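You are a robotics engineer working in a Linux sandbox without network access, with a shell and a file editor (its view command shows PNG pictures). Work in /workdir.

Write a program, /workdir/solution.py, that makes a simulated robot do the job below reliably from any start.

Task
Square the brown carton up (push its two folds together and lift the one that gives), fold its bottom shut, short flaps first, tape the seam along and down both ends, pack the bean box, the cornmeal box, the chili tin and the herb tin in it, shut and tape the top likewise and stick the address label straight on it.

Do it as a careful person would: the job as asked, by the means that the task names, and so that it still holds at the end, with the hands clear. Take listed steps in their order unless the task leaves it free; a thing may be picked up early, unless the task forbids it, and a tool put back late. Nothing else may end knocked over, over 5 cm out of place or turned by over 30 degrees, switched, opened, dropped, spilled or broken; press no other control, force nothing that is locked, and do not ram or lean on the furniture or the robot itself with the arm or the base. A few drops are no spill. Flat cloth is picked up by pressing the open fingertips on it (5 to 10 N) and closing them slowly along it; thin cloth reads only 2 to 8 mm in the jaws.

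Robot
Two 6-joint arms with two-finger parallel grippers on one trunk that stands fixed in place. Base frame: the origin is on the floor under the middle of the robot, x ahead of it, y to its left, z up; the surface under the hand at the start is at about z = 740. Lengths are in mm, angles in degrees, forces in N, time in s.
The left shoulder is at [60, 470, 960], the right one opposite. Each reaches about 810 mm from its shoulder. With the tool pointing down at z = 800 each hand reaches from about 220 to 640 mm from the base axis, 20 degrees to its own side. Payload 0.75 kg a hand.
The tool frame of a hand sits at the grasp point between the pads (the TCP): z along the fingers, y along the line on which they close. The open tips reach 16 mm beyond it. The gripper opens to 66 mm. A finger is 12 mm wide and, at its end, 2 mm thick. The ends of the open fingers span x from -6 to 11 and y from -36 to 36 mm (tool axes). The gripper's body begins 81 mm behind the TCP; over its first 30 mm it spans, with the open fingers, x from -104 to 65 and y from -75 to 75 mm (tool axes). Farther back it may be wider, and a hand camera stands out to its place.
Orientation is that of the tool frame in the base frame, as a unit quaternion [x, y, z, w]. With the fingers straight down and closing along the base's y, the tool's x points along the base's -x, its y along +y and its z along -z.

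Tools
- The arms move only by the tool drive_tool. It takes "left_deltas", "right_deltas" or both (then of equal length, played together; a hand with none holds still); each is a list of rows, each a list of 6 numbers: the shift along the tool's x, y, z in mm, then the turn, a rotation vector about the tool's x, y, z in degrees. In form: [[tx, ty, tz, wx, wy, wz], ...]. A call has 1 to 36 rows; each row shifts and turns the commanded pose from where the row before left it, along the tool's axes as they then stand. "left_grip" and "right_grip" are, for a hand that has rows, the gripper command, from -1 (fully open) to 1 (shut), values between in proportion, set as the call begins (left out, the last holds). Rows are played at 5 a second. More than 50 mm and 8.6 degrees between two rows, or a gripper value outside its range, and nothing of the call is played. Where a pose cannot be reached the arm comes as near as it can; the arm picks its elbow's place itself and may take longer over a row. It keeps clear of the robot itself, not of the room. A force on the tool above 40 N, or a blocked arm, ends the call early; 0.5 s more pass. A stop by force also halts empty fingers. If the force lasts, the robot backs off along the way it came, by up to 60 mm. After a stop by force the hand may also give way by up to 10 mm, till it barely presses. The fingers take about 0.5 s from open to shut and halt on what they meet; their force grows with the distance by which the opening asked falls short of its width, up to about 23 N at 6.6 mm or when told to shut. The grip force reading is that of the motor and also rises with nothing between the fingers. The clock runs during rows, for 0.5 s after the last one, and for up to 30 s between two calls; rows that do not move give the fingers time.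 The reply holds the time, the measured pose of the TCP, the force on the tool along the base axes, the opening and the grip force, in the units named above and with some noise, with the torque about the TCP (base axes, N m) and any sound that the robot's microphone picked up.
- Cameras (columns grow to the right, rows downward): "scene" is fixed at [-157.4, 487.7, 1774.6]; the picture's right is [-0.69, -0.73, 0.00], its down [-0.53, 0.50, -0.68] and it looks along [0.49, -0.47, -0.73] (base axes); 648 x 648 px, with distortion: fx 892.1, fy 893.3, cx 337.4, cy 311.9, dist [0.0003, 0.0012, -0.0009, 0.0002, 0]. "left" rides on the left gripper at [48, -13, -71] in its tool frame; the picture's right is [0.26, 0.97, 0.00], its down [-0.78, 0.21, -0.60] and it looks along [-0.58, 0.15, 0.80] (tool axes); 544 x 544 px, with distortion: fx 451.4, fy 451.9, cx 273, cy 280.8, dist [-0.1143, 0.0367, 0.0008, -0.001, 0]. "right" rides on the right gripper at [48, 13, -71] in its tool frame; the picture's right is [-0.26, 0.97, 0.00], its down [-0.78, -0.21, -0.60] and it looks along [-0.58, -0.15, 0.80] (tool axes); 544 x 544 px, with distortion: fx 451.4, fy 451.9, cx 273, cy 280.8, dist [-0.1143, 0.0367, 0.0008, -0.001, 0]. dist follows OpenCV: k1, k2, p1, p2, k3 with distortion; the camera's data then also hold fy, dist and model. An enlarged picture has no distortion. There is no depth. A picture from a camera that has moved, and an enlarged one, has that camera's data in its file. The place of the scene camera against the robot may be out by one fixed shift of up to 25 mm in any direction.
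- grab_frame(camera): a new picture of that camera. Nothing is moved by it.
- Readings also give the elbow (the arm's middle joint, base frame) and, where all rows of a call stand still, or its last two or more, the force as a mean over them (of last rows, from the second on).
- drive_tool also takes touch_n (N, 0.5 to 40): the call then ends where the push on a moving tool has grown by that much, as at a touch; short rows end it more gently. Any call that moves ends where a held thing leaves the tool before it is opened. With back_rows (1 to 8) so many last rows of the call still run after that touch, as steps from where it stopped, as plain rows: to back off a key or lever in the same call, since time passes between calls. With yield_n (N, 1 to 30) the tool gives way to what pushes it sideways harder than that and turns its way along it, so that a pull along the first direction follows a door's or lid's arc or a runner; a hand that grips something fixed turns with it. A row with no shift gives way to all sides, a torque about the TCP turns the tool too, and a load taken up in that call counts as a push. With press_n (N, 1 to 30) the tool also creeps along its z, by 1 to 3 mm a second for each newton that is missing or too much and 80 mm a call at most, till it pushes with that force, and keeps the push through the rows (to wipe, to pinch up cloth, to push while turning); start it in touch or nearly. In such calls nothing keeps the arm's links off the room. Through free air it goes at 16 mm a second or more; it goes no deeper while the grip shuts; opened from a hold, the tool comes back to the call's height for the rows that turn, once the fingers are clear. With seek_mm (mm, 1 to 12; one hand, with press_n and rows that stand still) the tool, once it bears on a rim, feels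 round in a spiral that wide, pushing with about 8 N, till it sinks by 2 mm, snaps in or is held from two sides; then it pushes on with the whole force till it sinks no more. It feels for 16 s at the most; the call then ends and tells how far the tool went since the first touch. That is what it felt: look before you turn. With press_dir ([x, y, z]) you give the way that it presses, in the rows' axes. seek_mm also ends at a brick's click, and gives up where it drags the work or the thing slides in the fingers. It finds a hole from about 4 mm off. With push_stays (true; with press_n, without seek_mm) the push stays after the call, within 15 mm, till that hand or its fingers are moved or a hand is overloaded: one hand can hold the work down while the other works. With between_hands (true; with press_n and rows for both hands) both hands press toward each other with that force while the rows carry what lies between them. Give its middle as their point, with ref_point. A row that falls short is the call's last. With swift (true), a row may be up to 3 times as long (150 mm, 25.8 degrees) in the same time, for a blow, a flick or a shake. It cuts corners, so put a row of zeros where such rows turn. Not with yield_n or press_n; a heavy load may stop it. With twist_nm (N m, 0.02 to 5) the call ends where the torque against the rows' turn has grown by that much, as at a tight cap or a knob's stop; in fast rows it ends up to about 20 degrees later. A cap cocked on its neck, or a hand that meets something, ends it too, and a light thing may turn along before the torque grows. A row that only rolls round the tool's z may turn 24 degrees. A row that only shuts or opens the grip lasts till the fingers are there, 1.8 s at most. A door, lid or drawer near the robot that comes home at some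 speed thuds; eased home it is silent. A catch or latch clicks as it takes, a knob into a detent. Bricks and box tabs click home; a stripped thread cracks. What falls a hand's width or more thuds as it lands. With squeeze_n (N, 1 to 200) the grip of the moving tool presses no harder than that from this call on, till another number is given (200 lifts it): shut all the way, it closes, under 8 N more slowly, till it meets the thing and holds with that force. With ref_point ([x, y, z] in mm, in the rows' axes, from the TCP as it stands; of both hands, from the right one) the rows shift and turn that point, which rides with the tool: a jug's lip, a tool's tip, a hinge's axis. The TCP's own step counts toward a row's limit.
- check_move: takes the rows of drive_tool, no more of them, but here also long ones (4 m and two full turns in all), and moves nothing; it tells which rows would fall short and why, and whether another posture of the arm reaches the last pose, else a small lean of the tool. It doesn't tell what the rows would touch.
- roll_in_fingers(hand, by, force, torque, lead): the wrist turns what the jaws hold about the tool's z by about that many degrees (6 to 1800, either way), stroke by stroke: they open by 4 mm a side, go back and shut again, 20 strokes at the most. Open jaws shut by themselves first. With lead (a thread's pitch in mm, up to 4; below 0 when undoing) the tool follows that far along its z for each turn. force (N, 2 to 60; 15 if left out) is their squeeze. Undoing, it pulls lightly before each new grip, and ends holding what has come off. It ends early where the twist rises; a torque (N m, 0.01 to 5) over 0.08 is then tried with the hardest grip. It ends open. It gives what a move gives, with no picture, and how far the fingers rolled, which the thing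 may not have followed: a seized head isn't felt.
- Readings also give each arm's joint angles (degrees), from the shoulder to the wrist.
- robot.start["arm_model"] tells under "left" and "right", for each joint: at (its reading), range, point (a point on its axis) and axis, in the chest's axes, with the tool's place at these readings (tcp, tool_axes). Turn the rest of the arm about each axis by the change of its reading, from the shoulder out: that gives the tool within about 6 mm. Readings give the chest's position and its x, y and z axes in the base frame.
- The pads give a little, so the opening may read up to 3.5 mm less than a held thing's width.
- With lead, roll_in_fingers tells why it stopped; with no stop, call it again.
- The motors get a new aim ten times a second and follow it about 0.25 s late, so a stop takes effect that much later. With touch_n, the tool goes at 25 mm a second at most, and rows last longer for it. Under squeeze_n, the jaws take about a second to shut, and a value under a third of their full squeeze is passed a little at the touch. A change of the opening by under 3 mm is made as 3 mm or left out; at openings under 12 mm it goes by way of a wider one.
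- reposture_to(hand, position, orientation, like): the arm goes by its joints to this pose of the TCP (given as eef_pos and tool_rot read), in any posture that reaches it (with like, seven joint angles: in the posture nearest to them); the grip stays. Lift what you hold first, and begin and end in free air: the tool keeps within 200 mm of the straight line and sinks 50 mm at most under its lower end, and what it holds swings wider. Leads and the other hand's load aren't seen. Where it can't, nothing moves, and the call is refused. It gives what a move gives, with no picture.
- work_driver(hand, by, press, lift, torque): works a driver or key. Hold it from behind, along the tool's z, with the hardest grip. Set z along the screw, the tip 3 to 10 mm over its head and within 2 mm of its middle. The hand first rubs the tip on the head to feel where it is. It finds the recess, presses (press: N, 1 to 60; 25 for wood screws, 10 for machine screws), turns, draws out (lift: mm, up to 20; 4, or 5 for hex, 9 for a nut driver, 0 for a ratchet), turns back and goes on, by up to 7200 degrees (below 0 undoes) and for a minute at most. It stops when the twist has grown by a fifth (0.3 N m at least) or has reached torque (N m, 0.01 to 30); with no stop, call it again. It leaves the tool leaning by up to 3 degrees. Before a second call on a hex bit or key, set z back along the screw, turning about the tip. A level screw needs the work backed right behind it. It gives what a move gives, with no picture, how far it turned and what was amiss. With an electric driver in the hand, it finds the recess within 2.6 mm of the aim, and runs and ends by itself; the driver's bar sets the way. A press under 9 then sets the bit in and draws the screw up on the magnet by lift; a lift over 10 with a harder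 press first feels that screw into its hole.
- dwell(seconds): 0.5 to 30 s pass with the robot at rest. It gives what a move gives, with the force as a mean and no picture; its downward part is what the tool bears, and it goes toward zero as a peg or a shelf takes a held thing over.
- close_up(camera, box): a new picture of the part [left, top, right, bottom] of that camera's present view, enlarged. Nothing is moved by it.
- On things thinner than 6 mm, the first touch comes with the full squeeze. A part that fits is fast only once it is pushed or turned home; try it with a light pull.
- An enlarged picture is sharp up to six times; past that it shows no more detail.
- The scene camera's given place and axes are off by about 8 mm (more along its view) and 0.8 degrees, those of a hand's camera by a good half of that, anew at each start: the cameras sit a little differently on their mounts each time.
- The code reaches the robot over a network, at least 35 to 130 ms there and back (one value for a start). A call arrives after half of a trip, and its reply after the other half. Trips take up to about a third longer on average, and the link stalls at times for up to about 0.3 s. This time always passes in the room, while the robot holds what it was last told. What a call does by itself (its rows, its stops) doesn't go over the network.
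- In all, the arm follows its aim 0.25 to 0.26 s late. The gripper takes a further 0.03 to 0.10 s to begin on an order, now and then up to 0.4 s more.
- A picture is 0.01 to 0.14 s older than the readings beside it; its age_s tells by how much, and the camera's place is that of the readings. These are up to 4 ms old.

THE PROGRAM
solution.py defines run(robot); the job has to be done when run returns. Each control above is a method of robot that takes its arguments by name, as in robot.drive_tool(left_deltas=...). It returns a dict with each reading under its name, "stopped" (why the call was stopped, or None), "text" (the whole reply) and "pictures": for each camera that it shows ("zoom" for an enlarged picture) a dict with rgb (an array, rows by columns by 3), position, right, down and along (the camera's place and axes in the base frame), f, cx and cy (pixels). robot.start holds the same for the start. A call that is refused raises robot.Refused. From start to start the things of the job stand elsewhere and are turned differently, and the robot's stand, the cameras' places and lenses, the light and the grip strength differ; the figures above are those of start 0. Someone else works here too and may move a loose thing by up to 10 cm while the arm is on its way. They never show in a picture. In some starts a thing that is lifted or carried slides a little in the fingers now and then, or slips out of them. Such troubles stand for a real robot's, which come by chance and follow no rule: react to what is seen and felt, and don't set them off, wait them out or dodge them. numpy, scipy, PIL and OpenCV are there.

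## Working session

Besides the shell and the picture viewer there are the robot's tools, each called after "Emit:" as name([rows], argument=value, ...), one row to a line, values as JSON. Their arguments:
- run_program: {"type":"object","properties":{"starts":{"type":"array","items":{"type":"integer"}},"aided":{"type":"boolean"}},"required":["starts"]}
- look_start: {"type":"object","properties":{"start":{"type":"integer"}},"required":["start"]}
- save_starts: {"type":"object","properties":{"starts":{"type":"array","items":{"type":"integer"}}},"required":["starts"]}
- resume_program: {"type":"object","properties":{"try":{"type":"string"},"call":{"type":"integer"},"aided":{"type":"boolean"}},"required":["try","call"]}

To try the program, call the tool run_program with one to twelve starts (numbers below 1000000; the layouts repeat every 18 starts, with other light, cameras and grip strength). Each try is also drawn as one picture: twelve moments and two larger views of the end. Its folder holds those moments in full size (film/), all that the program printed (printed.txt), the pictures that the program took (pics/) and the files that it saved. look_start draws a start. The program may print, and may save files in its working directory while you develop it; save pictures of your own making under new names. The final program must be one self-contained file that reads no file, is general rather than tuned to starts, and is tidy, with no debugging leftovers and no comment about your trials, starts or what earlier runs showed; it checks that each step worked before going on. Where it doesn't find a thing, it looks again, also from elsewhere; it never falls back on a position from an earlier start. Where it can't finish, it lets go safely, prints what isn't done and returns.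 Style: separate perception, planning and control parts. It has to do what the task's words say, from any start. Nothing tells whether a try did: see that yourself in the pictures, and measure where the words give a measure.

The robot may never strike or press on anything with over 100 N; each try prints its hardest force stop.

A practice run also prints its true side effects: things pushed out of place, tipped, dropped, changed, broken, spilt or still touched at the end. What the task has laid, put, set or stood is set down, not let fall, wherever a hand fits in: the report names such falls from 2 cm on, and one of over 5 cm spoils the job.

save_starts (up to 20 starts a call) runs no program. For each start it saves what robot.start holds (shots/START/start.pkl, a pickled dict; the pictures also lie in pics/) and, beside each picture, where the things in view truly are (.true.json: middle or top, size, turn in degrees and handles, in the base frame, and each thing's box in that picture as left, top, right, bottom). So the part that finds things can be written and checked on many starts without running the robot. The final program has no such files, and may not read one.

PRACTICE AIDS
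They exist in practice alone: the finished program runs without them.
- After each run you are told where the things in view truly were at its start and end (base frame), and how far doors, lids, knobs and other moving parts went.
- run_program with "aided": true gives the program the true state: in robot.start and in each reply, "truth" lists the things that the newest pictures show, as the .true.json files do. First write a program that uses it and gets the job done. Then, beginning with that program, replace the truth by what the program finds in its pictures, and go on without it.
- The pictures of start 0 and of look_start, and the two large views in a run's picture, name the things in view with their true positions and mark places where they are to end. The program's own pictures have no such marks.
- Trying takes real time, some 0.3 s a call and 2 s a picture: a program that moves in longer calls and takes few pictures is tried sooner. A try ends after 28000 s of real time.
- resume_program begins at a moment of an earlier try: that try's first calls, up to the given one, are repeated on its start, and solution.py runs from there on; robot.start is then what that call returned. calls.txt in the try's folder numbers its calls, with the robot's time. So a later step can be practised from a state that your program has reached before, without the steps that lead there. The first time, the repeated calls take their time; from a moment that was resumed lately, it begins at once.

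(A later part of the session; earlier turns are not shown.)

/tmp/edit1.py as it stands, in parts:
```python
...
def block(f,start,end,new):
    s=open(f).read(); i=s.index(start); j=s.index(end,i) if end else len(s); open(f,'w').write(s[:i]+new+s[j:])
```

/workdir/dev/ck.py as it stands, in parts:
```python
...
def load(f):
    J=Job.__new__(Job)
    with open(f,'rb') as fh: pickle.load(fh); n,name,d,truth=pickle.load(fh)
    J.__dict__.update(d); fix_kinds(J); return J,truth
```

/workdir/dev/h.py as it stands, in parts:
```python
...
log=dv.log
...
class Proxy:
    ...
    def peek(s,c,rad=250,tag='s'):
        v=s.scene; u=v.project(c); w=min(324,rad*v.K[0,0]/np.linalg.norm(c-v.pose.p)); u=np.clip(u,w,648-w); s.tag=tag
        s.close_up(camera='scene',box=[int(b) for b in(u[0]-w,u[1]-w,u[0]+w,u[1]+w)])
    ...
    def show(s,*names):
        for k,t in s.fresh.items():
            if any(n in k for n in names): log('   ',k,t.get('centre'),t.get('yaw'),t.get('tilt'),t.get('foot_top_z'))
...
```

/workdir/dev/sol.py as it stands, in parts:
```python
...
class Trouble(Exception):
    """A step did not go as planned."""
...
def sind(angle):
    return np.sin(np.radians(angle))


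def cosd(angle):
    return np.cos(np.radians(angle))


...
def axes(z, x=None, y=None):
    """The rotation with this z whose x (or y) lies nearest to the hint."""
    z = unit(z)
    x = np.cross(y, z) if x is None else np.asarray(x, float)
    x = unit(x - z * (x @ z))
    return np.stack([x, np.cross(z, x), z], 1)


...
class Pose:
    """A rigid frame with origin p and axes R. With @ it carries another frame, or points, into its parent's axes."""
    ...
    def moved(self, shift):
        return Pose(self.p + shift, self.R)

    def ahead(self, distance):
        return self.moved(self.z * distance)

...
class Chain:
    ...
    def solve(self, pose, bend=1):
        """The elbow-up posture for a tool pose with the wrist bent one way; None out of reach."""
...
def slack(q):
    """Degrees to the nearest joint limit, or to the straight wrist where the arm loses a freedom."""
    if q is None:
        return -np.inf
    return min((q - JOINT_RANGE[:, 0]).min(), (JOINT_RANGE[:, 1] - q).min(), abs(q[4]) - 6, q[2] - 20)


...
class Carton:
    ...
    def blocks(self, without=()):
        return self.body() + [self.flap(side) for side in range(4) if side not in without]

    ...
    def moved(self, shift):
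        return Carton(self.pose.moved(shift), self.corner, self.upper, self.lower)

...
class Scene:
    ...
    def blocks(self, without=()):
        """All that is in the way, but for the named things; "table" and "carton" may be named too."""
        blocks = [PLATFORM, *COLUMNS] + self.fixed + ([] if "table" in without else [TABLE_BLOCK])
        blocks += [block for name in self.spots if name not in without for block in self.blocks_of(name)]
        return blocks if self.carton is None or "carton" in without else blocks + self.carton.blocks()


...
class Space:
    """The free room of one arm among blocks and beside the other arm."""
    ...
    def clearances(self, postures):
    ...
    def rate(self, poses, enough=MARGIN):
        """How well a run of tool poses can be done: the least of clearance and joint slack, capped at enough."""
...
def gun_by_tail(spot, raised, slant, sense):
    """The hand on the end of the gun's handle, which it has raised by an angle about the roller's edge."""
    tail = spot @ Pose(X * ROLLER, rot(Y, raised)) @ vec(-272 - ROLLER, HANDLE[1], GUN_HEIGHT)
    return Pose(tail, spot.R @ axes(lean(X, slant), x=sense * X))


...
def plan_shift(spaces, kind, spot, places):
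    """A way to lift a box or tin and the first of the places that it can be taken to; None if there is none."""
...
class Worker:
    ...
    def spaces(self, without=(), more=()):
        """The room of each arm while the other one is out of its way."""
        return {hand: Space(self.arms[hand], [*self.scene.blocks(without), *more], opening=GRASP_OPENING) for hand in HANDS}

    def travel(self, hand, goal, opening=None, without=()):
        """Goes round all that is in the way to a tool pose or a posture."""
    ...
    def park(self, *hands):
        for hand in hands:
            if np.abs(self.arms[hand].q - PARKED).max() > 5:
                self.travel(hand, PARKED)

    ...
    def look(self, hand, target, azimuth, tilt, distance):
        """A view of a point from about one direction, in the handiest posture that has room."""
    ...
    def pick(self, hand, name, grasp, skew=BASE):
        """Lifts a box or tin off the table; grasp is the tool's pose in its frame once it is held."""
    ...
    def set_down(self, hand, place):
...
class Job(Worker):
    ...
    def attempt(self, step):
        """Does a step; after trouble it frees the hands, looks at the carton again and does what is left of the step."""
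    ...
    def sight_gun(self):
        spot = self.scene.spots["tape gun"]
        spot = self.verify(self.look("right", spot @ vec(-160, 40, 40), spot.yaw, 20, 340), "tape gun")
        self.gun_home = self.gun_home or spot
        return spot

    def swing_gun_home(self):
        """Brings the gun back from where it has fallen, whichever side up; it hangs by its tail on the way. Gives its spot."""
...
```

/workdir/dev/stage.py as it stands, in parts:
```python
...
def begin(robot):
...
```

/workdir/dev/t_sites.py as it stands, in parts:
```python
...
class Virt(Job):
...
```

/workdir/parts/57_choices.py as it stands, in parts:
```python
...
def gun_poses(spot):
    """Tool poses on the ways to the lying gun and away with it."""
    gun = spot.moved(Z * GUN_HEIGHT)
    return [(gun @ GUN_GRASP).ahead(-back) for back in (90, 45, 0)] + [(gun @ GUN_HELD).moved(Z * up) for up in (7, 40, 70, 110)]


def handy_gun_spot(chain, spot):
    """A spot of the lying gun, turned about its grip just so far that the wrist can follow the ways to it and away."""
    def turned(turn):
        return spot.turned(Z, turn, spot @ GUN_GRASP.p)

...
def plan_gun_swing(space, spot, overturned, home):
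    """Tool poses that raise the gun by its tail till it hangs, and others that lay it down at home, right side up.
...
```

```bash
cd /workdir; cat > dev/exp.py <<'E'
from stage import *
def run(robot):
    P,J,first=begin(robot); H=J.hands; S=J.scene; P.quiet=True
    def gun():
        P.peek(vec(450,-560,760),260); P.show('gun')
    # gun: overturn it by the swing, then stow it
    J.sight_gun(); gun()
    S.kinds['tape gun']=OVERTURNED_GUN; P.quiet=False
    try: J.swing_gun_home()
    except Trouble as e: log('T',e)
    gun(); log('kind over',S.kinds['tape gun'] is not GUN, S.spots['tape gun'].p,S.spots['tape gun'].yaw)
    try: J.attempt(J.stow_gun)
    except Trouble as e: log('T',e)
    gun(); P.quiet=True
    J.park('right')
    for name in ('chili tin','bean box'):
        plan=plan_shift(J.spaces([name]),S.kinds[name],S.spots[name],[S.spots[name]])
        hand,skew,grasp,place=plan; J.park(OTHER[hand]); J.pick(hand,name,grasp,skew)
        s=SIDE[hand]
        pose=Pose(vec(400,s*60,1000),axes(-s*Y*cosd(10)-Z*sind(10),x=Z))
        J.travel(hand,pose)
        J.look(OTHER[hand],pose.p,90*s,70,300); J.look(OTHER[hand],pose.p,60*s,45,300)
        J.park(OTHER[hand]); J.set_down(hand,place)
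E
```

```text
(no output)
```

Emit:
resume_program(try="109_start70", call=66, aided=true)

```text
start 70: the program ran to its end; ended at 202 s after 22 calls; force stops 0; side effects: chili tin was let fall 3 cm into its place; picture: runs/110_start70/film.png
truly, at the start (base frame, mm): brown carton middle [422.0, -208.0, 742.0], turned -90.0 degrees; bean box middle [332.0, -22.0, 760.0], turned 0.0 degrees; brown carton inside top [377.0, -208.0, 818.0], turned -90.0 degrees; cornmeal box middle [482.0, -36.0, 760.0], turned -82.0 degrees; chili tin middle [333.0, 154.0, 760.0], turned -84.0 degrees; herb tin middle [457.0, 143.0, 760.0], turned 130.0 degrees; address label middle [552.0, 93.0, 815.0], turned -90.0 degrees; label feeder middle [578.0, 92.0, 777.0], turned -90.0 degrees; wooden tray middle [397.0, 340.0, 752.0], turned -90.0 degrees; brown carton left bottom flap middle [337.0, -172.0, 748.0], turned to 0.0 degrees (shut 90.0, open 0.0); brown carton front bottom flap middle [333.0, -208.0, 742.0], turned to 0.0 degrees (shut 90.0, open 0.0); brown carton left wall middle [422.0, -172.0, 748.0], turned to 2.0 degrees (shut 90.0, open 0.0); brown carton back bottom flap middle [333.0, -357.0, 751.0], turned to 0.0 degrees (shut 90.0, open 0.0); brown carton left top flap middle [507.0, -172.0, 748.0], turned to 0.0 degrees (shut 90.0, open 0.0); brown carton front top flap middle [511.0, -208.0, 742.0], turned to 0.0 degrees (shut 90.0, open 0.0); brown carton back wall middle [422.0, -357.0, 751.0], turned to 178.0 degrees (shut 90.0, open 0.0)
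truly, at the end (base frame, mm): brown carton inside top [377.0, -208.0, 818.0], turned -90.0 degrees; cornmeal box middle [482.0, -36.0, 760.0], turned -82.0 degrees; chili tin middle [334.0, 156.0, 760.0], turned -79.0 degrees; herb tin middle [457.0, 143.0, 760.0], turned 130.0 degrees; address label middle [552.0, 93.0, 815.0], turned -90.0 degrees; wooden tray middle [397.0, 340.0, 752.0], turned -90.0 degrees; label feeder middle [578.0, 92.0, 777.0], turned -90.0 degrees; red tape gun middle [441.0, -595.0, 769.0], turned 5.0 degrees; brown carton right bottom flap middle [337.0, -393.0, 744.0], turned to -0.0 degrees (shut 90.0, open 0.0); brown carton right wall middle [422.0, -393.0, 744.0], turned to 2.0 degrees (shut 90.0, open 0.0); brown carton back bottom flap middle [333.0, -357.0, 751.0], turned to 0.0 degrees (shut 90.0, open 0.0); brown carton back wall middle [422.0, -357.0, 751.0], turned to 178.0 degrees (shut 90.0, open 0.0); brown carton right top flap middle [507.0, -393.0, 744.0], turned to -0.0 degrees (shut 90.0, open 0.0); brown carton left bottom flap middle [337.0, -172.0, 748.0], turned to 0.0 degrees (shut 90.0, open 0.0); brown carton back top flap middle [511.0, -357.0, 751.0], turned to 0.0 degrees (shut 90.0, open 0.0); brown carton left wall middle [422.0, -172.0, 748.0], turned to 2.0 degrees (shut 90.0, open 0.0)
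truly, parts that move: brown carton left bottom flap turns from 90 (shut) to 0 (open) degrees: 0 at the start, 0 to 0 on the way, 0 at the end; brown carton front bottom flap turns from 90 (shut) to 0 (open) degrees: 0 at the start, 0 to 0 on the way, 0 at the end; brown carton left wall turns from 90 (shut) to 0 (open) degrees: 2 at the start, 2 to 2 on the way, 2 at the end; brown carton back bottom flap turns from 90 (shut) to 0 (open) degrees: 0 at the start, 0 to 0 on the way, 0 at the end; brown carton left top flap turns from 90 (shut) to 0 (open) degrees: 0 at the start, 0 to 0 on the way, 0 at the end; brown carton front top flap turns from 90 (shut) to 0 (open) degrees: 0 at the start, 0 to 0 on the way, 0 at the end; brown carton back wall turns from 90 (shut) to 0 (open) degrees: 178 at the start, 178 to 178 on the way, 178 at the end; brown carton right bottom flap turns from 90 (shut) to 0 (open) degrees: -0 at the start, -0 to -0 on the way, -0 at the end
```

```bash
cd /workdir; cat last; N=70 W=200 ./last 4 400 'v*.jpg'
```

```text
#!/bin/bash
# last [cols size [files]]: print log of newest run and montage
d=$(ls -dt /workdir/runs/* | head -1); [ -n "$R" ] && d=/workdir/runs/$R; echo $d; cd $d; cut -c1-${W:-200} log.txt | tail -${N:-60}; tail -5 printed.txt | cut -c1-300
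if [ -n "$1" ]; then c=$1; s=$2; shift; shift; /workdir/py -c "import cv2,numpy;cv2.imwrite('/workdir/pics/a.jpg',numpy.zeros((8,8),numpy.uint8))"; /workdir/py /workdir/dev/mont.py $c $s ${@:-v*.jpg} 2>/dev/null; fi
/workdir/runs/110_start70
resumed (np.float64(0.0), '/workdir/runs/109_start70/ck_0066_01make_room.pkl')
    red tape gun [441.0, -595.0, 769.0] 5.0 0 [740.0, 798.0]
T the tape gun is out of reach
    red tape gun [441.0, -595.0, 769.0] 5.0 0 [740.0, 798.0]
kind over True [ 588.  -625.6  740. ] 6.741154973437384
#71 r [ 343 -607 1020] e [-0.1  0.7 -1.1] F [-3  1 -1] op 66.1 q [-12 -14 115 -21  70 -76] 
#73 r [ 368 -650 1099] e [-0.1  1.8 -1.4] F [-3  1 -2] op 66.1 q [ -21  -10   96  -16   79 -122] 
#75 r [ 433 -669 1099] e [ 0.   0.5 -1.4] F [-3  2 -3] op 66.1 q [ -24    2   80   -8   81 -158] 
#77 r [ 347 -614 1022] e [ 0.2 -0.3  0.2] F [ 3 -2  1] op 66.1 q [-18  -6 104 -12  83 -58] 
    red tape gun [441.0, -595.0, 769.0] 5.0 0 [740.0, 798.0]
  STOP 88 stopped in row 5 (left hand): the held thing left the tool; the commanded pose is now the measured one
         ~~~~~~~^^^^^^^
  File "/workdir/dev/exp.py", line 18, in run
    hand,skew,grasp,place=plan; J.park(OTHER[hand]); J.pick(hand,name,grasp,skew)
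                                                     ~~~~~~^^^^^^^^^^^^^^^^^^^^^^
  File "/workdir/dev/sol.py", line 1678, in pick
    self.hands.move({hand: [pose.moved(Z * 15), pose.moved(Z * 70)]}, step=15)
    ~~~~~~~~~~~~~~~^^^^^^^^^^^^^^^^^^^^^^^^^^^^^^^^^^^^^^^^^^^^^^^^^^^^^^^^^^^
  File "/workdir/dev/sol.py", line 1448, in move
    self.play({hand: track[1:] + track[-1:] * hold for hand, track in tracks.items()}, opening or {}, options)
    ~~~~~~~~~^^^^^^^^^^^^^^^^^^^^^^^^^^^^^^^^^^^^^^^^^^^^^^^^^^^^^^^^^^^^^^^^^^^^^^^^^^^^^^^^^^^^^^^^^^^^^^^^^
  File "/workdir/dev/sol.py", line 1469, in play
    raise Stopped(why)
sol.Stopped: stopped in row 5 (left hand): the held thing left the tool; the commanded pose is now the measured one
```

```bash
cd /workdir; cat parts/50_routes.py; sed -n 1,111p parts/20_arm.py | grep -v '^\s*$' | head -120; cat dev/ck.py; cat dev/t_all.py dev/mkscenes.py
```

```text
# ======================================================================================================================
# Planning: room for the arms
# ======================================================================================================================

class Space:
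    """The free room of one arm among blocks and beside the other arm."""

    MARGIN = 22.0

    def __init__(self, arm, blocks, other=None, opening=None):
        self.arm, self.blocks = arm, blocks
        self.tool = arm.tool_balls(opening)
        self.other = None if other is None else other.chain.balls(other.q, other.tool_balls())

    def clearances(self, postures):
        centres, radii = self.arm.chain.balls(postures, self.tool)
        room = np.min([block.distance(centres) for block in self.blocks], 0)
        room[:, :Chain.SHOULDER_BALLS] = np.inf
        if self.other is not None:
            others, sizes = self.other[0][0], self.other[1]
            squares = np.sum(centres ** 2, -1)[..., None] + np.sum(others ** 2, -1) - 2 * centres @ others.T
            room = np.minimum(room, (np.sqrt(np.maximum(squares, 0)) - sizes - 8).min(-1))
        return (room - radii).min(-1)

    def rate(self, poses, enough=MARGIN):
        """How well a run of tool poses can be done: the least of clearance and joint slack, capped at enough."""
        postures = [self.arm.chain.solve(pose) for pose in poses]
        least = min(map(slack, postures))
        if least < 0 or np.abs(np.diff(postures, axis=0)).max(initial=0) > 130:
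            return -1000.0
        reach = min(200 - q[2] for q in postures), min(q[2] - 22 for q in postures)
        return min(enough, 3 * least, 3 * min(reach), self.clearances(postures).min())

    def route(self, goal):
        """Postures to go through, by the joints, from the arm's aim to a goal posture.

        Near its ends a route may be as tight as they are. Where no roomy one is found, a tighter one has to do.
        """
        start, chain = self.arm.q, self.arm.chain
        ends = self.clearances([start, goal])
        nodes = [start, goal]
        for q, rise, back in itertools.product((start, goal), (0, 40, 110, 200), (0, 25, 60)):
            nodes.append(chain.solve(chain.pose(q).ahead(-back).moved(Z * rise)) if rise or back else None)
        chance = np.random.default_rng(0)
        for margin, widening in ((self.MARGIN, 0.08),) * 2 + ((self.MARGIN, 0.035),) * 2 + ((16, 0.02), (12, 0.01), (8, 0)):
            for share, spread in zip(np.clip(chance.uniform(-0.2, 1.2, 25), 0, 1), chance.uniform(0.3, 1.4, 25)):
                stray = chance.normal(size=6) * (22, 18, 18, 30, 22, 35) - 18 * np.eye(6)[1]
                nodes.append(start + share * (goal - start) + spread * stray)
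            nodes = nodes[:2] + [q for q in nodes[2:] if slack(q) > 2 and q[4] > 0]
            way = self.search(np.array(nodes), ends, margin, widening)
            if way is not None:
                return way
        raise Trouble(f"no free way for the {self.arm.hand} arm")

    def search(self, nodes, ends, margin, widening):
        """The shortest chain of free legs from the first node to the second, testing legs only as they are needed."""
        weights = vec(8, 8, 7, 3, 3.5, 1.5)
        lengths = norm((nodes[:, None] - nodes) * weights)

        def free(postures):
            away = norm((postures[:, None] - nodes[:2]) * weights)
            return self.clearances(postures) >= np.minimum(margin, (ends - 2 + widening * away).min(1))

        usable = free(nodes)
        costs, passed = (lengths + 60) * np.outer(usable, usable), set()
        for _ in range(400):
            total, before = dijkstra(costs, indices=1, return_predecessors=True)
            if not np.isfinite(total[0]):
                return None
            way = [0]
            while way[-1] != 1:
                way.append(before[way[-1]])
            for a, b in zip(way, way[1:]):
                if (a, b) not in passed and not free(np.linspace(nodes[a], nodes[b], int(lengths[a, b] / 16) + 2)).all():
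                    costs[a, b] = costs[b, a] = 0
                    break
                passed.add((a, b))
            else:
                return list(nodes[way[1:]])
        return None
# ======================================================================================================================
# Models: the arms
# ======================================================================================================================
HANDS = ("left", "right")
SIDE = {"left": 1, "right": -1}
OTHER = {"left": "right", "right": "left"}
JOINT_RANGE = np.array([[-175, 175], [-104, 70], [2, 178], [-175, 175], [-105, 126], [-175, 175]], float)
FULL_OPENING, GRASP_OPENING = 66.0, 62.0
FINGERTIP = vec(2.5, 0, 16)
FINGER_SLOPE = 0.293
class Chain:
    """Kinematics of one arm. Joint angles are the six that move, from the shoulder to the wrist."""
    UPPER, FORE, TOOL, CRANK = 305.9, 300.0, 200.0, 11.3
    # So many of the balls that cover the arm lie so near its shoulder that only the other arm can meet them.
    SHOULDER_BALLS = 2
    def __init__(self, hand):
        self.sense = -SIDE[hand]
        self.shoulder = vec(60, 470 * SIDE[hand], 960)
    def links(self, q):
        """Elbow, wrist, tool point, tool axes and joint axes, for one posture or an array of them."""
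        q = np.moveaxis(np.asarray(q, float), -1, 0)
        base = rot(Z, self.sense * q[0])
        fore = base @ rot(Y, q[1] + q[2] - 90)
        bent = fore @ rot(X, self.sense * q[3]) @ rot(Y, q[4])
        tool = bent @ rot(X, self.sense * q[5]) @ rot(Y, 90)
        elbow = self.shoulder + (base @ rot(Y, q[1] + self.CRANK))[..., 2] * self.UPPER
        wrist = elbow + fore[..., 0] * self.FORE
        spins = [self.sense * base[..., 2], base[..., 1], base[..., 1],
                 self.sense * fore[..., 0], bent[..., 1], self.sense * bent[..., 0]]
        return elbow, wrist, wrist + tool[..., 2] * self.TOOL, tool, spins
    def pose(self, q):
        return Pose(*self.links(q)[2:4])
    def solve(self, pose, bend=1):
        """The elbow-up posture for a tool pose with the wrist bent one way; None out of reach."""
        span = pose.p - pose.z * self.TOOL - self.shoulder
        length = norm(span)
        if not 60 < length < self.UPPER + self.FORE - 1:
            return None
        slant = np.degrees(np.arccos(span[2] / length))
        upper, fore = (np.degrees(np.arccos((a * a + length ** 2 - b * b) / (2 * a * length)))
                       for a, b in ((self.UPPER, self.FORE), (self.FORE, self.UPPER)))
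        m = (rot(Z, heading(span)) @ rot(Y, slant + fore - 90)).T @ pose.R @ rot(Y, -90)
        wrist = np.degrees([self.sense * np.arctan2(bend * m[1, 0], -bend * m[2, 0]),
                            bend * np.arccos(np.clip(m[0, 0], -1, 1)),
                            self.sense * np.arctan2(bend * m[0, 1], bend * m[0, 2])])
        return vec(self.sense * heading(span), slant - upper - self.CRANK, upper + fore + self.CRANK, *wrist)
    def torques(self, q, force, point):
        """Joint torques (N m) of a force on the hand."""
        elbow, wrist, _, _, spins = self.links(q)
        pivots = np.array([self.shoulder, self.shoulder, elbow, wrist, wrist, wrist])
        return np.sum(np.cross(point - pivots, force) * spins, 1) / 1000
    def turn_over(self, first, last, point):
        """Postures from one bend of the wrist to the other that keep a point of the tool on a straight line."""
        ends, postures = [self.pose(q) @ point for q in (first, last)], [first]
        for share in np.linspace(0, 1, 13)[1:]:
            q = postures[-1] + (last - first) / 12
            for _ in range(4):
                now = self.pose(q) @ point
                slopes = 1000 * np.array([self.torques(q, way, now)[:3] for way in (X, Y, Z)])
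                q[:3] += np.degrees(np.linalg.solve(slopes, ends[0] + share * (ends[1] - ends[0]) - now))
            postures.append(q)
        return postures[1:]
    def own_weight(self, q):
        """Joint torques (N m) of the arm's own weight."""
        elbow, wrist, point, tool, _ = self.links(q)
        masses = ((7.8, self.shoulder + 0.68 * (elbow - self.shoulder), 2), (7.2, elbow + 0.7 * (wrist - elbow), 3),
                  (7.4, point + tool @ vec(-10, 0, -115), 6))
        return sum(self.torques(q, -weight * Z, at) * (np.arange(6) < joints) for weight, at, joints in masses)
    def balls(self, q, tool_balls):
        """Centres (postures, balls, 3) and radii of balls that cover the arm and what rides on the tool."""
        elbow, wrist, point, tool, _ = self.links(np.atleast_2d(q))
        centres = [self.shoulder + share * (elbow - self.shoulder) for share in (0.55, 0.8, 1.0)]
        centres += [elbow + share * (wrist - elbow) for share in np.linspace(0.15, 1, 7)]
        riding = point[:, None] + tool_balls[:, :3] @ tool.transpose(0, 2, 1)
        return np.concatenate([np.stack(centres, 1), riding], 1), np.r_[[48] * 3, [40] * 7, tool_balls[:, 3]]
def slack(q):
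    """Degrees to the nearest joint limit, or to the straight wrist where the arm loses a freedom."""
    if q is None:
        return -np.inf
    return min((q - JOINT_RANGE[:, 0]).min(), (JOINT_RANGE[:, 1] - q).min(), abs(q[4]) - 6, q[2] - 20)
def gripper_balls(hand, opening):
    """Rows of centre and radius, in tool axes, that cover the gripper."""
    finger = [(2.5 + side * x, y, z, radius) for side in (-1, 1) for x, y, z, radius in
              ((3, 2, 12, 4), (5, 3, 3, 6), (7, 5, -9, 8), (10, 8, -24, 10), (13, 11, -42, 13), (8, 10, -61, 13))]
    balls = [(x, side * (y + opening / 2), z, radius) for x, y, z, radius in finger for side in (-1, 1)]
    balls += [(0, y, -81, 17) for y in np.linspace(-60, 60, 7)]
    balls += [(48, -13 * SIDE[hand], -80, 19), (30, -8 * SIDE[hand], -92, 18), (-82, 0, -117, 28), (-48, 0, -125, 20),
              (-5, 0, -112, 33), (-5, 0, -148, 35)]
    return np.array(balls, float)
def camera_mount(hand):
    """The nominal frame of a hand's camera in tool axes."""
    side = SIDE[hand]
    return Pose((48, -13 * side, -71), axes((-0.58, 0.15 * side, 0.80), x=(0.26 * side, 0.97, 0)))
from h import *
def load(f):
    J=Job.__new__(Job)
    with open(f,'rb') as fh: pickle.load(fh); n,name,d,truth=pickle.load(fh)
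    J.__dict__.update(d); fix_kinds(J); return J,truth
from t_sites import *
for s in (sys.argv[1:] or "36 37 20 39 40 5 24 43 8 45 46 11 48 13 50 33 34 53".split()):
    J=Virt(pickle.load(open(f'/tmp/scene{s}.pkl','rb'))); S=J.spaces([*GOODS,'flat carton','table']); t=time.time()
    si=choose_sites(S,J.scene.spots['flat carton'])
    print(int(s)%18,[(v.p[:2].round().astype(int).tolist(),round(v.yaw)) for v in si],np.round(rate_squaring(S,si.flat,si.tube)),round(rate_station(S,si.station)),round(squeeze_limit(si.flat,7.6)),round(time.time()-t,1))
"""dumps /tmp/sceneS.pkl from the newest survey checkpoint of each start"""
import ck,glob,pickle,re
for f in sorted(glob.glob('/workdir/runs/*/ck_*01make_room.pkl')):
    s=re.search(r'start(\d+)',f).group(1); J,t=ck.load(f); pickle.dump(J.scene,open(f'/tmp/scene{s}.pkl','wb'))
```

```bash
cd /workdir; cat dev/t_sites.py | head -60; ./py dev/mkscenes.py; ls /tmp/scene*.pkl | wc -l
cat > dev/t_swing.py <<'E'
import ck,glob
from h import *
J,t=ck.load('/workdir/runs/109_start70/ck_0066_01make_room.pkl'); S=J.scene
space=Space(J.arms['right'],S.blocks(['tape gun']),J.arms['left'],44)
spot=home=S.spots['tape gun']
def raising(slant, sense):
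    way = [gun_by_tail(spot, raised, slant * (1 - raised / 90), sense) for raised in range(0, 91, 15)]
    return [way[0].ahead(-70), *way, way[-1].moved(Z * 40)]
def laying(slant, sense):
    way = [gun_by_tail(home, raised, slant, sense).moved(Z * 3) for raised in range(75, -1, -15)]
    return [gun_by_tail(home, 90, 0, sense).moved(Z * 40), way[0].moved(Z * 25), *way, way[-1].ahead(-70)]
for nm,mk,sl in (('up',raising,(10,0,20)),('down',laying,(20,8))):
  for sense in (1,-1):
    for s in sl:
        way=mk(s,sense); print(nm,sense,s,round(space.rate(way,8)))
        if s==sl[0]:
          for p in way:
            q=J.arms['right'].chain.solve(p); print('    ',p.p.round(),None if q is None else (q.round(),round(slack(q)),space.clearances(q).round()))
E
./py dev/t_swing.py
```

```text
from data import *
import sys,time
def draw(sc,room,moves):
    im=np.full((560,1300,3),255,np.uint8); px=lambda p:(int(520-p[1]),int(760-p[0]))
    for p in sc.bare: cv2.circle(im,px(p),2,(200,230,200),-1)
    def box(b,c,t=1): cv2.polylines(im,[cv2.convexHull(np.array([px(p) for p in b.corners()]))],True,c,t)
    for b in room: box(b,(255,200,120))
    for b in sc.blocks(['table'])[1:]: box(b,(0,0,0),2)
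    for n,a,b in moves: box(blocks_of(GOODS[n],a)[0],(0,0,255)); cv2.line(im,px(a.p),px(b.p),(0,0,255))
    return cv2.resize(im,None,fx=.5,fy=.5,interpolation=cv2.INTER_AREA)
class Virt(Job):
    def __init__(s,sc): s.scene=sc; s.arms={h:Arm(h) for h in HANDS}; s.moves=[]
    def park(s,*h): pass
    def pick(s,h,n,g,k=BASE):
        s.held=n,g
        if k.gap(BASE)[1]>1: print('    skew',rotvec(k.R).round())
    def set_down(s,h,p):
        n,g=s.held; print('   ',n,h,p.p[:2].round(),round(p.yaw),'off',round(abs((g@FINGERTIP)[0])),'slant',round(np.degrees(np.arccos(-g.z[2])))); s.moves.append((n,s.scene.spots[n],p)); s.scene.spots[n]=p
if __name__=='__main__':
  ims=[]
  for s in sys.argv[1:]:
    J=Virt(pickle.load(open(f'/tmp/scene{s}.pkl','rb'))); t=time.time()
    try: J.make_room()
    except Trouble as e: print(e)
    si=J.sites; S=J.spaces([*GOODS,'flat carton','table'])
    print(s,[(v.p[:2].round().tolist(),round(v.yaw)) for v in si],round(rate_squaring(S,si.flat,si.tube)),round(rate_station(S,si.station)),round(squeeze_limit(si.flat,7.6)),len(J.moves),round(time.time()-t,1))
    ims.append(draw(J.scene,working_room(si,J.scene.spots['flat carton']),J.moves))
  while len(ims)%2: ims.append(ims[0]*0)
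  cv2.imwrite('pics/a.jpg',np.vstack([np.hstack(ims[i:i+2]) for i in range(0,len(ims),2)]))
42
up 1 10 -1000
     [ 300. -626.  838.] (array([-38.,  -0., 138.,  12.,  35., 127.]), 29, array([82.]))
     [ 312. -625.  769.] (array([-36.,  15., 139.,  19.,  21., 120.]), 15, array([13.]))
     [ 329. -623.  842.] (array([-33.,   3., 132.,   9.,  38., 135.]), 32, array([86.]))
     [ 364. -620.  907.] (array([-28.,   0., 120.,   5.,  54., 143.]), 32, array([151.]))
     [ 415. -614.  961.] (array([-23.,   4., 104.,   3.,  68., 150.]), 25, array([186.]))
     [ 478. -608. 1000.] (array([-19.,  14.,  82.,   1.,  80., 155.]), 20, array([177.]))
     [ 549. -601. 1022.] (array([-15.,  30.,  53.,   1.,  95., 159.]), 16, array([171.]))
     [ 623. -593. 1024.] None
     [ 623. -593. 1064.] None
up 1 0 -1000
up 1 20 -1000
up -1 10 -1000
     [ 300. -626.  838.] (array([-38.,  -0., 138.,  12.,  35., -53.]), 29, array([75.]))
     [ 312. -625.  769.] (array([-36.,  15., 139.,  19.,  21., -60.]), 15, array([12.]))
     [ 329. -623.  842.] (array([-33.,   3., 132.,   9.,  38., -45.]), 32, array([85.]))
     [ 364. -620.  907.] (array([-28.,   0., 120.,   5.,  54., -37.]), 48, array([151.]))
     [ 415. -614.  961.] (array([-23.,   4., 104.,   3.,  68., -30.]), 58, array([186.]))
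     [ 478. -608. 1000.] (array([-19.,  14.,  82.,   1.,  80., -25.]), 46, array([177.]))
     [ 549. -601. 1022.] (array([-15.,  30.,  53.,   1.,  95., -21.]), 31, array([171.]))
     [ 623. -593. 1024.] None
     [ 623. -593. 1064.] None
up -1 0 -1000
up -1 20 -1000
down 1 20 -1000
     [ 623. -593. 1064.] None
     [ 549. -601. 1050.] (array([-18.,  17.,  72.,   8.,  74., 155.]), 20, array([176.]))
     [ 549. -601. 1025.] (array([-18.,  17.,  76.,   9.,  69., 154.]), 21, array([176.]))
     [ 478. -608. 1003.] (array([-23.,   5.,  97.,  11.,  61., 148.]), 27, array([185.]))
     [ 415. -614.  964.] (array([-28.,  -3., 114.,  14.,  53., 139.]), 36, array([176.]))
     [ 364. -620.  910.] (array([-34.,  -5., 128.,  19.,  43., 128.]), 37, array([139.]))
     [ 329. -623.  845.] (array([-39.,  -0., 139.,  29.,  30., 112.]), 24, array([72.]))
     [ 312. -625.  772.] (array([-41.,  13., 144.,  59.,  17.,  77.]), 11, array([-2.]))
     [ 288. -628.  838.] (array([-46.,  -3., 145.,  33.,  30., 101.]), 24, array([62.]))
down 1 8 -1000
down -1 20 -1000
     [ 623. -593. 1064.] None
     [ 549. -601. 1050.] (array([-18.,  17.,  72.,   8.,  74., -25.]), 52, array([176.]))
     [ 549. -601. 1025.] (array([-18.,  17.,  76.,   9.,  69., -26.]), 53, array([176.]))
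     [ 478. -608. 1003.] (array([-23.,   5.,  97.,  11.,  61., -32.]), 55, array([185.]))
     [ 415. -614.  964.] (array([-28.,  -3., 114.,  14.,  53., -41.]), 47, array([176.]))
     [ 364. -620.  910.] (array([-34.,  -5., 128.,  19.,  43., -52.]), 37, array([139.]))
     [ 329. -623.  845.] (array([-39.,  -0., 139.,  29.,  30., -68.]), 24, array([83.]))
     [ 312. -625.  772.] (array([ -41.,   13.,  144.,   59.,   17., -103.]), 11, array([15.]))
     [ 288. -628.  838.] (array([-46.,  -3., 145.,  33.,  30., -79.]), 24, array([54.]))
down -1 8 -1000
```

```bash
cd /workdir; cat > /tmp/e1.py <<'E'
import sys; sys.path.insert(0,'/workdir/dev'); from ed import *
block('parts/57_choices.py','def plan_gun_swing',None,'''def plan_gun_swing(space, spot, overturned, home):
    """Tool poses that raise the gun by its tail till it hangs, and others that lay it down at home, right side up.

    It turns in the fingers by its weight, and its roller slides on the table so that the tail stays within reach. The
    hand slants before the roller touches down, so that the gun tips the right way.
    """
    def raising(slant, sense):
        way = [gun_by_tail(spot.moved(-spot.x * raised ** 2 / 60), raised, slant * (1 - raised / 90), sense)
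               for raised in range(0, 91, 15)]
        return [way[0].ahead(-70), *way, way[-1].moved(Z * 30)]

    def laying(slant, sense):
        way = [gun_by_tail(home.moved(Z * 3 - home.x * min(2 * raised, 60)), raised, slant, sense) for raised in range(75, -1, -15)]
        return [gun_by_tail(home.moved(Z * 30 - home.x * 135), 90, 0, sense), way[0].moved(Z * 25), *way, way[-1].ahead(-70)]

    def best(make, slants, sense):
        return max(((space.rate(make(slant, sense), 8), make(slant, sense)) for slant in slants), key=lambda pair: pair[0])

    options = [(best(raising, (10, 0, 20, -10, 30, -20, -30), sense), best(laying, (20, 14, 8), -sense if overturned else sense))
               for sense in (1, -1)]
    up, down = max(options, key=lambda option: min(rating for rating, _ in option))
    if min(up[0], down[0]) < -8:
        raise Trouble("the tape gun is out of reach")
    return up[1], down[1]
''')
E
./py /tmp/e1.py; ./build
cat > dev/t_swing.py <<'E'
from t_sites import *
for s in "36 37 20 39 40 5 24 43 8 45 46 11 48 13 50 33 34 53".split():
    J=Virt(pickle.load(open(f'/tmp/scene{s}.pkl','rb'))); S=J.scene; J.arms['left'].q=PARKED
    space=Space(J.arms['right'],S.blocks(['tape gun','flat carton']),J.arms['left'],44); home=S.spots['tape gun']; out=[]
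    for over in (0,1):
        up,down=plan_gun_swing(space,home,over,home); out+=[round(space.rate(up,8)),round(space.rate(down,8))]
    sp=Space(J.arms['right'],S.blocks(['tape gun','flat carton','table']),J.arms['left'],48)
    ok=0; rng=np.random.default_rng(0)
    for k in range(20):
        spot=home.turned(Z,rng.uniform(-60,60),home@GUN_CENTRE).moved(vec(*rng.uniform(-90,90,2),0))
        try: plan_gun_swing(space,spot,k%2,home); ok+=1
        except Trouble: pass
    print(int(s)%18,home.p.round(),round(home.yaw),out,'take',round(sp.rate(gun_poses(handy_gun_spot(J.arms['right'].chain,home)))),ok)
E
./py dev/t_swing.py
```

```text
0 [ 582. -582.  740.] 5 [8, 8, 8, 8] take 22 20
1 [ 665. -580.  740.] 9 [8, 8, 8, 8] take 22 10
2 [ 534. -581.  740.] 6 [8, 8, 8, 8] take 22 19
3 [ 598. -476.  740.] 10 [8, 8, 8, 8] take 13 20
4 [ 594. -532.  740.] 23 [8, 8, 8, 8] take 22 20
5 [ 584. -682.  740.] 5 [8, 8, 8, 8] take 22 18
6 [ 533. -585.  740.] 0 [8, 8, 8, 8] take 16 20
7 [ 589. -560.  740.] 15 [8, 8, 8, 8] take 22 20
8 [ 634. -554.  740.] -10 [8, 8, 2, 8] take 10 15
9 [ 551. -634.  740.] -3 [8, 8, 8, 8] take 22 20
10 [ 537. -582.  740.] 5 [8, 8, 8, 8] take 22 20
11 [ 542. -533.  740.] 5 [8, 8, 8, 8] take 10 20
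12 [ 575. -577.  740.] -2 [8, 8, 8, 8] take 12 20Traceback (most recent call last):
  File "/workdir/dev/t_swing.py", line 6, in <module>
    up,down=plan_gun_swing(space,home,over,home); out+=[round(space.rate(up,8)),round(space.rate(down,8))]
            ~~~~~~~~~~~~~~^^^^^^^^^^^^^^^^^^^^^^
  File "/workdir/dev/sol.py", line 1292, in plan_gun_swing
    raise Trouble("the tape gun is out of reach")
sol.Trouble: the tape gun is out of reach
```

```bash
cd /workdir; cat > /tmp/t.py <<'E'
from t_sites import *
for s in "13 50 33 34 53".split():
    J=Virt(pickle.load(open(f'/tmp/scene{s}.pkl','rb'))); S=J.scene; J.arms['left'].q=PARKED
    space=Space(J.arms['right'],S.blocks(['tape gun','flat carton']),J.arms['left'],44); spot=home=S.spots['tape gun']
    print(s,home.p.round(),round(home.yaw))
    def raising(slant, sense):
        way = [gun_by_tail(spot.moved(-spot.x * raised ** 2 / 60), raised, slant * (1 - raised / 90), sense) for raised in range(0, 91, 15)]
        return [way[0].ahead(-70), *way, way[-1].moved(Z * 30)]
    def laying(slant, sense):
        way = [gun_by_tail(home.moved(Z * 3 - home.x * min(2 * raised, 60)), raised, slant, sense) for raised in range(75, -1, -15)]
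        return [gun_by_tail(home.moved(Z * 30 - home.x * 135), 90, 0, sense), way[0].moved(Z * 25), *way, way[-1].ahead(-70)]
    for nm,mk,sl in (('up',raising,(10,0,20,-10,-20)),('down',laying,(20,14,8,0))):
      for sense in (1,-1):
        print('  ',nm,sense,[round(space.rate(mk(s_,sense),8)) for s_ in sl])
    if s=='13':
      for p in laying(14,-1):
        q=J.arms['right'].chain.solve(p); print('    ',p.p.round(),None if q is None else (q.round(),round(slack(q)),space.clearances(q).round()))
E
./py /tmp/t.py
```

```text
13 [ 533. -482.  740.] 5
   up 1 [-1000, -1000, -1000, -1000, -1000]
   up -1 [-4, 8, -1000, 8, 8]
   down 1 [-1000, -1000, -1000, -1000]
   down -1 [-1000, -1000, 1, 8]
     [ 436. -459. 1054.] (array([ 2.,  3., 87., -0., 90., -4.]), 36, array([189.]))
     [ 437. -459. 1050.] (array([  1.,  -6., 100.,   1.,  72.,  -4.]), 54, array([196.]))
     [ 437. -459. 1025.] (array([  1.,  -5., 104.,   1.,  67.,  -4.]), 59, array([196.]))
     [ 366. -465. 1003.] (array([  0., -18., 121.,   1.,  63.,  -6.]), 57, array([171.]))
     [ 302. -471.  964.] (array([ -2., -29., 137.,   2.,  58.,  -8.]), 41, array([102.]))
     [ 252. -476.  910.] (array([ -4., -35., 152.,   3.,  49., -11.]), 26, array([51.]))
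     [ 246. -476.  845.] (array([ -4., -24., 161.,   5.,  29., -14.]), 17, array([34.]))
     [ 259. -475.  772.] (array([ -4.,   3., 162.,  71.,   2., -80.]), -4, array([-8.]))
     [ 242. -476.  840.] (array([ -5., -23., 162.,   5.,  28., -14.]), 16, array([29.]))
50 [ 537. -679.  740.] 5
   up 1 [8, 8, -7, 8, 8]
   up -1 [-1, 8, -14, 8, 8]
   down 1 [-4, 8, 8, 8]
   down -1 [-14, -5, 4, 8]
33 [ 509. -536.  740.] -2
   up 1 [-1000, -1000, -1000, -1000, -1000]
   up -1 [-1000, 1, -1000, 8, 8]
   down 1 [-1000, -1000, -1000, -1000]
   down -1 [-1000, -1000, -4, 4]
34 [ 587. -634.  740.] 5
   up 1 [8, 8, -4, 8, 8]
   up -1 [8, 8, 8, 8, 8]
   down 1 [-1, 8, 8, 8]
   down -1 [8, 8, 8, 8]
53 [ 530. -623.  740.] 4
   up 1 [8, 8, -7, 8, 8]
   up -1 [-5, 8, -20, 8, 8]
   down 1 [-4, 8, 8, 8]
   down -1 [-18, -9, 0, 8]
```

```bash
cd /workdir; cat > /tmp/e1.py <<'E'
import sys; sys.path.insert(0,'/workdir/dev'); from ed import *
block('parts/57_choices.py','def plan_gun_swing',None,'''def plan_gun_swing(space, spot, overturned, home):
    """Tool poses that raise the gun by its tail till it hangs, and others that lay it down at home, right side up.

    It turns in the fingers by its weight, and its roller slides on the table so that the tail stays within reach. The
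    hand slants before the roller touches down, so that the gun tips the right way.
    """
    def raising(slant, sense):
        way = [gun_by_tail(spot.moved(-spot.x * raised ** 2 / 60), raised, slant * (1 - raised / 90), sense)
               for raised in range(0, 91, 15)]
        return [way[0].ahead(-70), *way, way[-1].moved(Z * 30)]

    def laying(slant, turn, sense):
        place = home.turned(Z, turn, home @ GUN_CENTRE)
        way = [gun_by_tail(place.moved(Z * 3 - place.x * min(2 * raised, 60)), raised,
                           np.interp(raised, (0, 45), (slant, 20)), sense) for raised in range(75, -1, -15)]
        hanging = gun_by_tail(place.moved(Z * 30 - place.x * 135), 90, 0, sense)
        return [hanging, way[0].moved(Z * 25), *way, way[-1].ahead(-70)]

    def best(ways):
        return max(((space.rate(way, 8), way) for way in ways), key=lambda pair: pair[0])

    options = [(best(raising(slant, sense) for slant in (10, 0, 20, -10, 30, -20, -30)),
                best(laying(slant, turn, -sense if overturned else sense)
                     for turn in (0, 14, -14) for slant in (10, 0, -10))) for sense in (1, -1)]
    up, down = max(options, key=lambda option: min(rating for rating, _ in option))
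    if min(up[0], down[0]) < -8:
        raise Trouble("the tape gun is out of reach")
    return up[1], down[1]
''')
E
./py /tmp/e1.py; ./build; ./py dev/t_swing.py
cat > dev/exp.py <<'E'
from stage import *
def run(robot):
    P,J,first=begin(robot); H=J.hands; S=J.scene; P.quiet=True
    def gun():
        P.peek(vec(450,-560,760),260); P.show('gun')
    # gun: overturn it by the swing, then stow it
    J.sight_gun(); gun()
    S.kinds['tape gun']=OVERTURNED_GUN; P.quiet=False
    try: J.swing_gun_home()
    except Trouble as e: log('T',e)
    gun(); log('kind over',S.kinds['tape gun'] is not GUN, S.spots['tape gun'].p,S.spots['tape gun'].yaw)
    try: J.attempt(J.stow_gun)
    except Trouble as e: log('T',e)
    gun(); P.quiet=True
    J.park('right')
    for name in ('chili tin','bean box'):
      def f():
        plan=plan_shift(J.spaces([name]),S.kinds[name],S.spots[name],[S.spots[name]])
        hand,skew,grasp,place=plan; J.park(OTHER[hand]); J.pick(hand,name,grasp,skew)
        s=SIDE[hand]
        pose=Pose(vec(400,s*60,1000),axes(-s*Y*cosd(10)-Z*sind(10),x=Z))
        J.travel(hand,pose)
        J.look(OTHER[hand],pose.p,90*s,70,300); J.look(OTHER[hand],pose.p,60*s,45,300)
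        J.park(OTHER[hand]); J.set_down(hand,place)
      J.attempt(f)
E
```

```text
0 [ 582. -582.  740.] 5 [8, 8, 8, 8] take 22 20
1 [ 665. -580.  740.] 9 [8, 8, 8, 8] take 22 10
2 [ 534. -581.  740.] 6 [8, 8, 8, 8] take 22 19
3 [ 598. -476.  740.] 10 [8, 8, 8, 8] take 13 20
4 [ 594. -532.  740.] 23 [8, 8, 8, 8] take 22 20
5 [ 584. -682.  740.] 5 [8, 8, 8, 8] take 22 18
6 [ 533. -585.  740.] 0 [8, 8, 8, 8] take 16 20
7 [ 589. -560.  740.] 15 [8, 8, 8, 8] take 22 20
8 [ 634. -554.  740.] -10 [8, 8, 8, 8] take 10 15
9 [ 551. -634.  740.] -3 [8, 8, 8, 8] take 22 20
10 [ 537. -582.  740.] 5 [8, 8, 8, 8] take 22 20
11 [ 542. -533.  740.] 5 [8, 8, 8, 8] take 10 20
12 [ 575. -577.  740.] -2 [8, 8, 8, 8] take 12 20
13 [ 533. -482.  740.] 5 [8, 8, 8, 8] take 9 20
14 [ 537. -679.  740.] 5 [8, 8, 8, 8] take 22 20
15 [ 509. -536.  740.] -2 [8, 8, 8, 8] take -1000 18
16 [ 587. -634.  740.] 5 [8, 8, 8, 8] take 22 19
17 [ 530. -623.  740.] 4 [8, 8, 8, 8] take 22 20
```

Emit:
resume_program(try="109_start70", call=66, aided=true)

```text
start 70: the program ran to its end; ended at 347 s after 77 calls; force stops 0; side effects: none; picture: runs/111_start70/film.png
truly, at the start (base frame, mm): brown carton middle [422.0, -208.0, 742.0], turned -90.0 degrees; bean box middle [332.0, -22.0, 760.0], turned 0.0 degrees; brown carton inside top [377.0, -208.0, 818.0], turned -90.0 degrees; cornmeal box middle [482.0, -36.0, 760.0], turned -82.0 degrees; chili tin middle [333.0, 154.0, 760.0], turned -84.0 degrees; herb tin middle [457.0, 143.0, 760.0], turned 130.0 degrees; address label middle [552.0, 93.0, 815.0], turned -90.0 degrees; label feeder middle [578.0, 92.0, 777.0], turned -90.0 degrees; wooden tray middle [397.0, 340.0, 752.0], turned -90.0 degrees; brown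 carton left bottom flap middle [337.0, -172.0, 748.0], turned to 0.0 degrees (shut 90.0, open 0.0); brown carton front bottom flap middle [333.0, -208.0, 742.0], turned to 0.0 degrees (shut 90.0, open 0.0); brown carton left wall middle [422.0, -172.0, 748.0], turned to 2.0 degrees (shut 90.0, open 0.0); brown carton back bottom flap middle [333.0, -357.0, 751.0], turned to 0.0 degrees (shut 90.0, open 0.0); brown carton left top flap middle [507.0, -172.0, 748.0], turned to 0.0 degrees (shut 90.0, open 0.0); brown carton front top flap middle [511.0, -208.0, 742.0], turned to 0.0 degrees (shut 90.0, open 0.0); brown carton back wall middle [422.0, -357.0, 751.0], turned to 178.0 degrees (shut 90.0, open 0.0)
truly, at the end (base frame, mm): brown carton middle [422.0, -208.0, 742.0], turned -90.0 degrees; bean box middle [336.0, -21.0, 760.0], turned 1.0 degrees; brown carton inside top [377.0, -208.0, 818.0], turned -90.0 degrees; cornmeal box middle [482.0, -36.0, 760.0], turned -82.0 degrees; chili tin middle [335.0, 154.0, 760.0], turned -84.0 degrees; herb tin middle [457.0, 143.0, 760.0], turned 130.0 degrees; address label middle [552.0, 93.0, 815.0], turned -90.0 degrees; brown carton left bottom flap middle [337.0, -172.0, 748.0], turned to 0.0 degrees (shut 90.0, open 0.0); brown carton left wall middle [422.0, -172.0, 748.0], turned to 2.0 degrees (shut 90.0, open 0.0); brown carton front bottom flap middle [333.0, -208.0, 742.0], turned to 0.0 degrees (shut 90.0, open 0.0); red tape gun middle [430.0, -595.0, 769.0], turned 7.0 degrees; brown carton left top flap middle [507.0, -172.0, 748.0], turned to 0.0 degrees (shut 90.0, open 0.0); brown carton front top flap middle [511.0, -208.0, 742.0], turned to 0.0 degrees (shut 90.0, open 0.0); brown carton right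 bottom flap middle [337.0, -393.0, 744.0], turned to -0.0 degrees (shut 90.0, open 0.0); brown carton right wall middle [422.0, -393.0, 744.0], turned to 2.0 degrees (shut 90.0, open 0.0); label feeder middle [578.0, 92.0, 777.0], turned -90.0 degrees
truly, parts that move: brown carton left bottom flap turns from 90 (shut) to 0 (open) degrees: 0 at the start, 0 to 0 on the way, 0 at the end; brown carton front bottom flap turns from 90 (shut) to 0 (open) degrees: 0 at the start, 0 to 0 on the way, 0 at the end; brown carton left wall turns from 90 (shut) to 0 (open) degrees: 2 at the start, 2 to 2 on the way, 2 at the end; brown carton back bottom flap turns from 90 (shut) to 0 (open) degrees: 0 at the start, 0 to 0 on the way, 0 at the end; brown carton left top flap turns from 90 (shut) to 0 (open) degrees: 0 at the start, 0 to 0 on the way, 0 at the end; brown carton front top flap turns from 90 (shut) to 0 (open) degrees: 0 at the start, 0 to 0 on the way, 0 at the end; brown carton back wall turns from 90 (shut) to 0 (open) degrees: 178 at the start, 178 to 178 on the way, 178 at the end; brown carton right bottom flap turns from 90 (shut) to 0 (open) degrees: -0 at the start, -0 to -0 on the way, -0 at the end
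```

```bash
cd /workdir; N=70 W=200 ./last 5 380 'v*.jpg'
```

```text
/workdir/runs/111_start70
resumed (np.float64(0.0), '/workdir/runs/109_start70/ck_0066_01make_room.pkl')
    red tape gun [441.0, -595.0, 769.0] 5.0 0 [740.0, 798.0]
#70 r [ 302 -627  839] e [1.  0.2 0.8] F [0 0 2] op 44.1 q [-37   0 137  12  35 125] 
#71 r [ 301 -626  837] e [-0.5  0.7 -0.9] F [1 0 1] op 44.1 q [-37   0 137  12  35 126] 
#72 r [ 312 -625  769] e [-1.  -0.1 -0.5] F [-3  2  2] op 44.1 q [-36  14 138  19  20 119] 
#73 r [ 315 -626  769] e [ 2.1 -1.1 -0.2] F [-1 -1  0] op 22.0 q [-36  14 138  20  20 118] 
#74 r [ 315 -627  769] e [ 1.5 -2.1 -0.1] F [-1  2  0] op 22.0 q [-36  14 137  19  20 119] 
#75 r [ 492 -606 1049] e [178.3  19.3 277. ] F [-1  0 -4] op 21.7 q [-17  19  65   0  95  96] 
#76 r [ 358 -621  964] e [ 44.4   4.6 191.5] F [ 3 -1 -1] op 22.0 q [-34 -11 123  16  53 -49] 
#77 r [ 313 -626  774] e [-0.  -0.5  1.5] F [-7  2 15] op 22.0 q [-36  13 138  19  21 -60] 
#78 r [ 314 -623  770] e [ 1.1  2.  -2.3] F [-2  3  1] op 44.1 q [-35  14 138  19  21 -59] 
#79 r [ 301 -626  839] e [-0.4  0.5 -2.2] F [-1  0 -3] op 44.1 q [-37   0 137  11  35 -53] 
#80 r [ 344 -607 1019] e [ 1.3  0.7 -1.4] F [ 0  0 -3] op 65.7 q [-12 -14 115 -21  70 -75] 
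#82 r [ 370 -637 1096] e [ 1.5  0.7 -3.1] F [-3  2 -3] op 65.7 q [ -19  -11   97  -16   79 -120] 
#84 r [ 422 -652 1098] e [ 0.6 -0.2 -1.5] F [-3  3 -2] op 65.7 q [ -22    0   85   -8   81 -156] 
T the tape gun was not where it had been
    red tape gun [431.0, -617.0, 767.0] 5.0 176 [727.0, 807.0]
kind over True [ 576.8 -620.8  740. ] 6.777102096333608
#87 r [ 336 -607 1021] e [ 1.1 -1.1 -0.1] F [ 4 -1  1] op 65.7 q [-18  -8 107 -12  83 -58] 
#89 r [ 287 -612  838] e [ 2.1  0.7 -0.4] F [ 0 -2  1] op 44.1 q [-37  -3 142  12  34 127] 
#90 r [ 284 -612  837] e [-1.2  0.7 -0.7] F [ 2 -2 -1] op 44.1 q [-37  -3 142  11  34 128] 
#91 r [ 286 -613  838] e [ 1.1 -0.5  0.5] F [-2  1 -2] op 44.1 q [-37  -3 142  12  34 127] 
#92 r [ 299 -612  769] e [ 1.6 -0.4 -0.2] F [-2  2  2] op 44.1 q [-35  12 142  21  18 119] 
#93 r [ 300 -612  768] e [ 2.5 -0.6 -0.9] F [-4  2  2] op 22.0 q [-35  12 142  21  18 118] 
#94 r [ 300 -611  768] e [ 3.1 -0.2 -0.7] F [-2  2  1] op 21.7 q [-35  12 142  22  18 118] 
#95 r [ 478 -599 1049] e [164.6  26.5 277.1] F [-6  1 -6] op 21.7 q [-16  15  70   0  94  99] 
#96 r [ 370 -622  975] e [ 56.4   3.6 202.6] F [ 0 -1  3] op 22.0 q [-33 -10 119  15  55 -47] 
#97 r [ 313 -627  773] e [-0.2 -2.   0.9] F [-5 -1  7] op 22.0 q [-36  13 138  19  21 -60] 
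#98 r [ 315 -626  772] e [ 1.9 -1.   0.1] F [-2  1  2] op 44.1 q [-36  14 137  19  21 -60] 
#99 r [ 302 -627  840] e [ 0.8 -0.1 -0.9] F [ 0  1 -2] op 44.1 q [-37   0 137  11  35 -52] 
#100 r [ 344 -606 1020] e [ 1.1  1.3 -1.1] F [ 0  0 -2] op 65.7 q [-12 -14 115 -21  71 -76] 
    red tape gun [430.0, -595.0, 769.0] 7.0 0 [740.0, 798.0]
```

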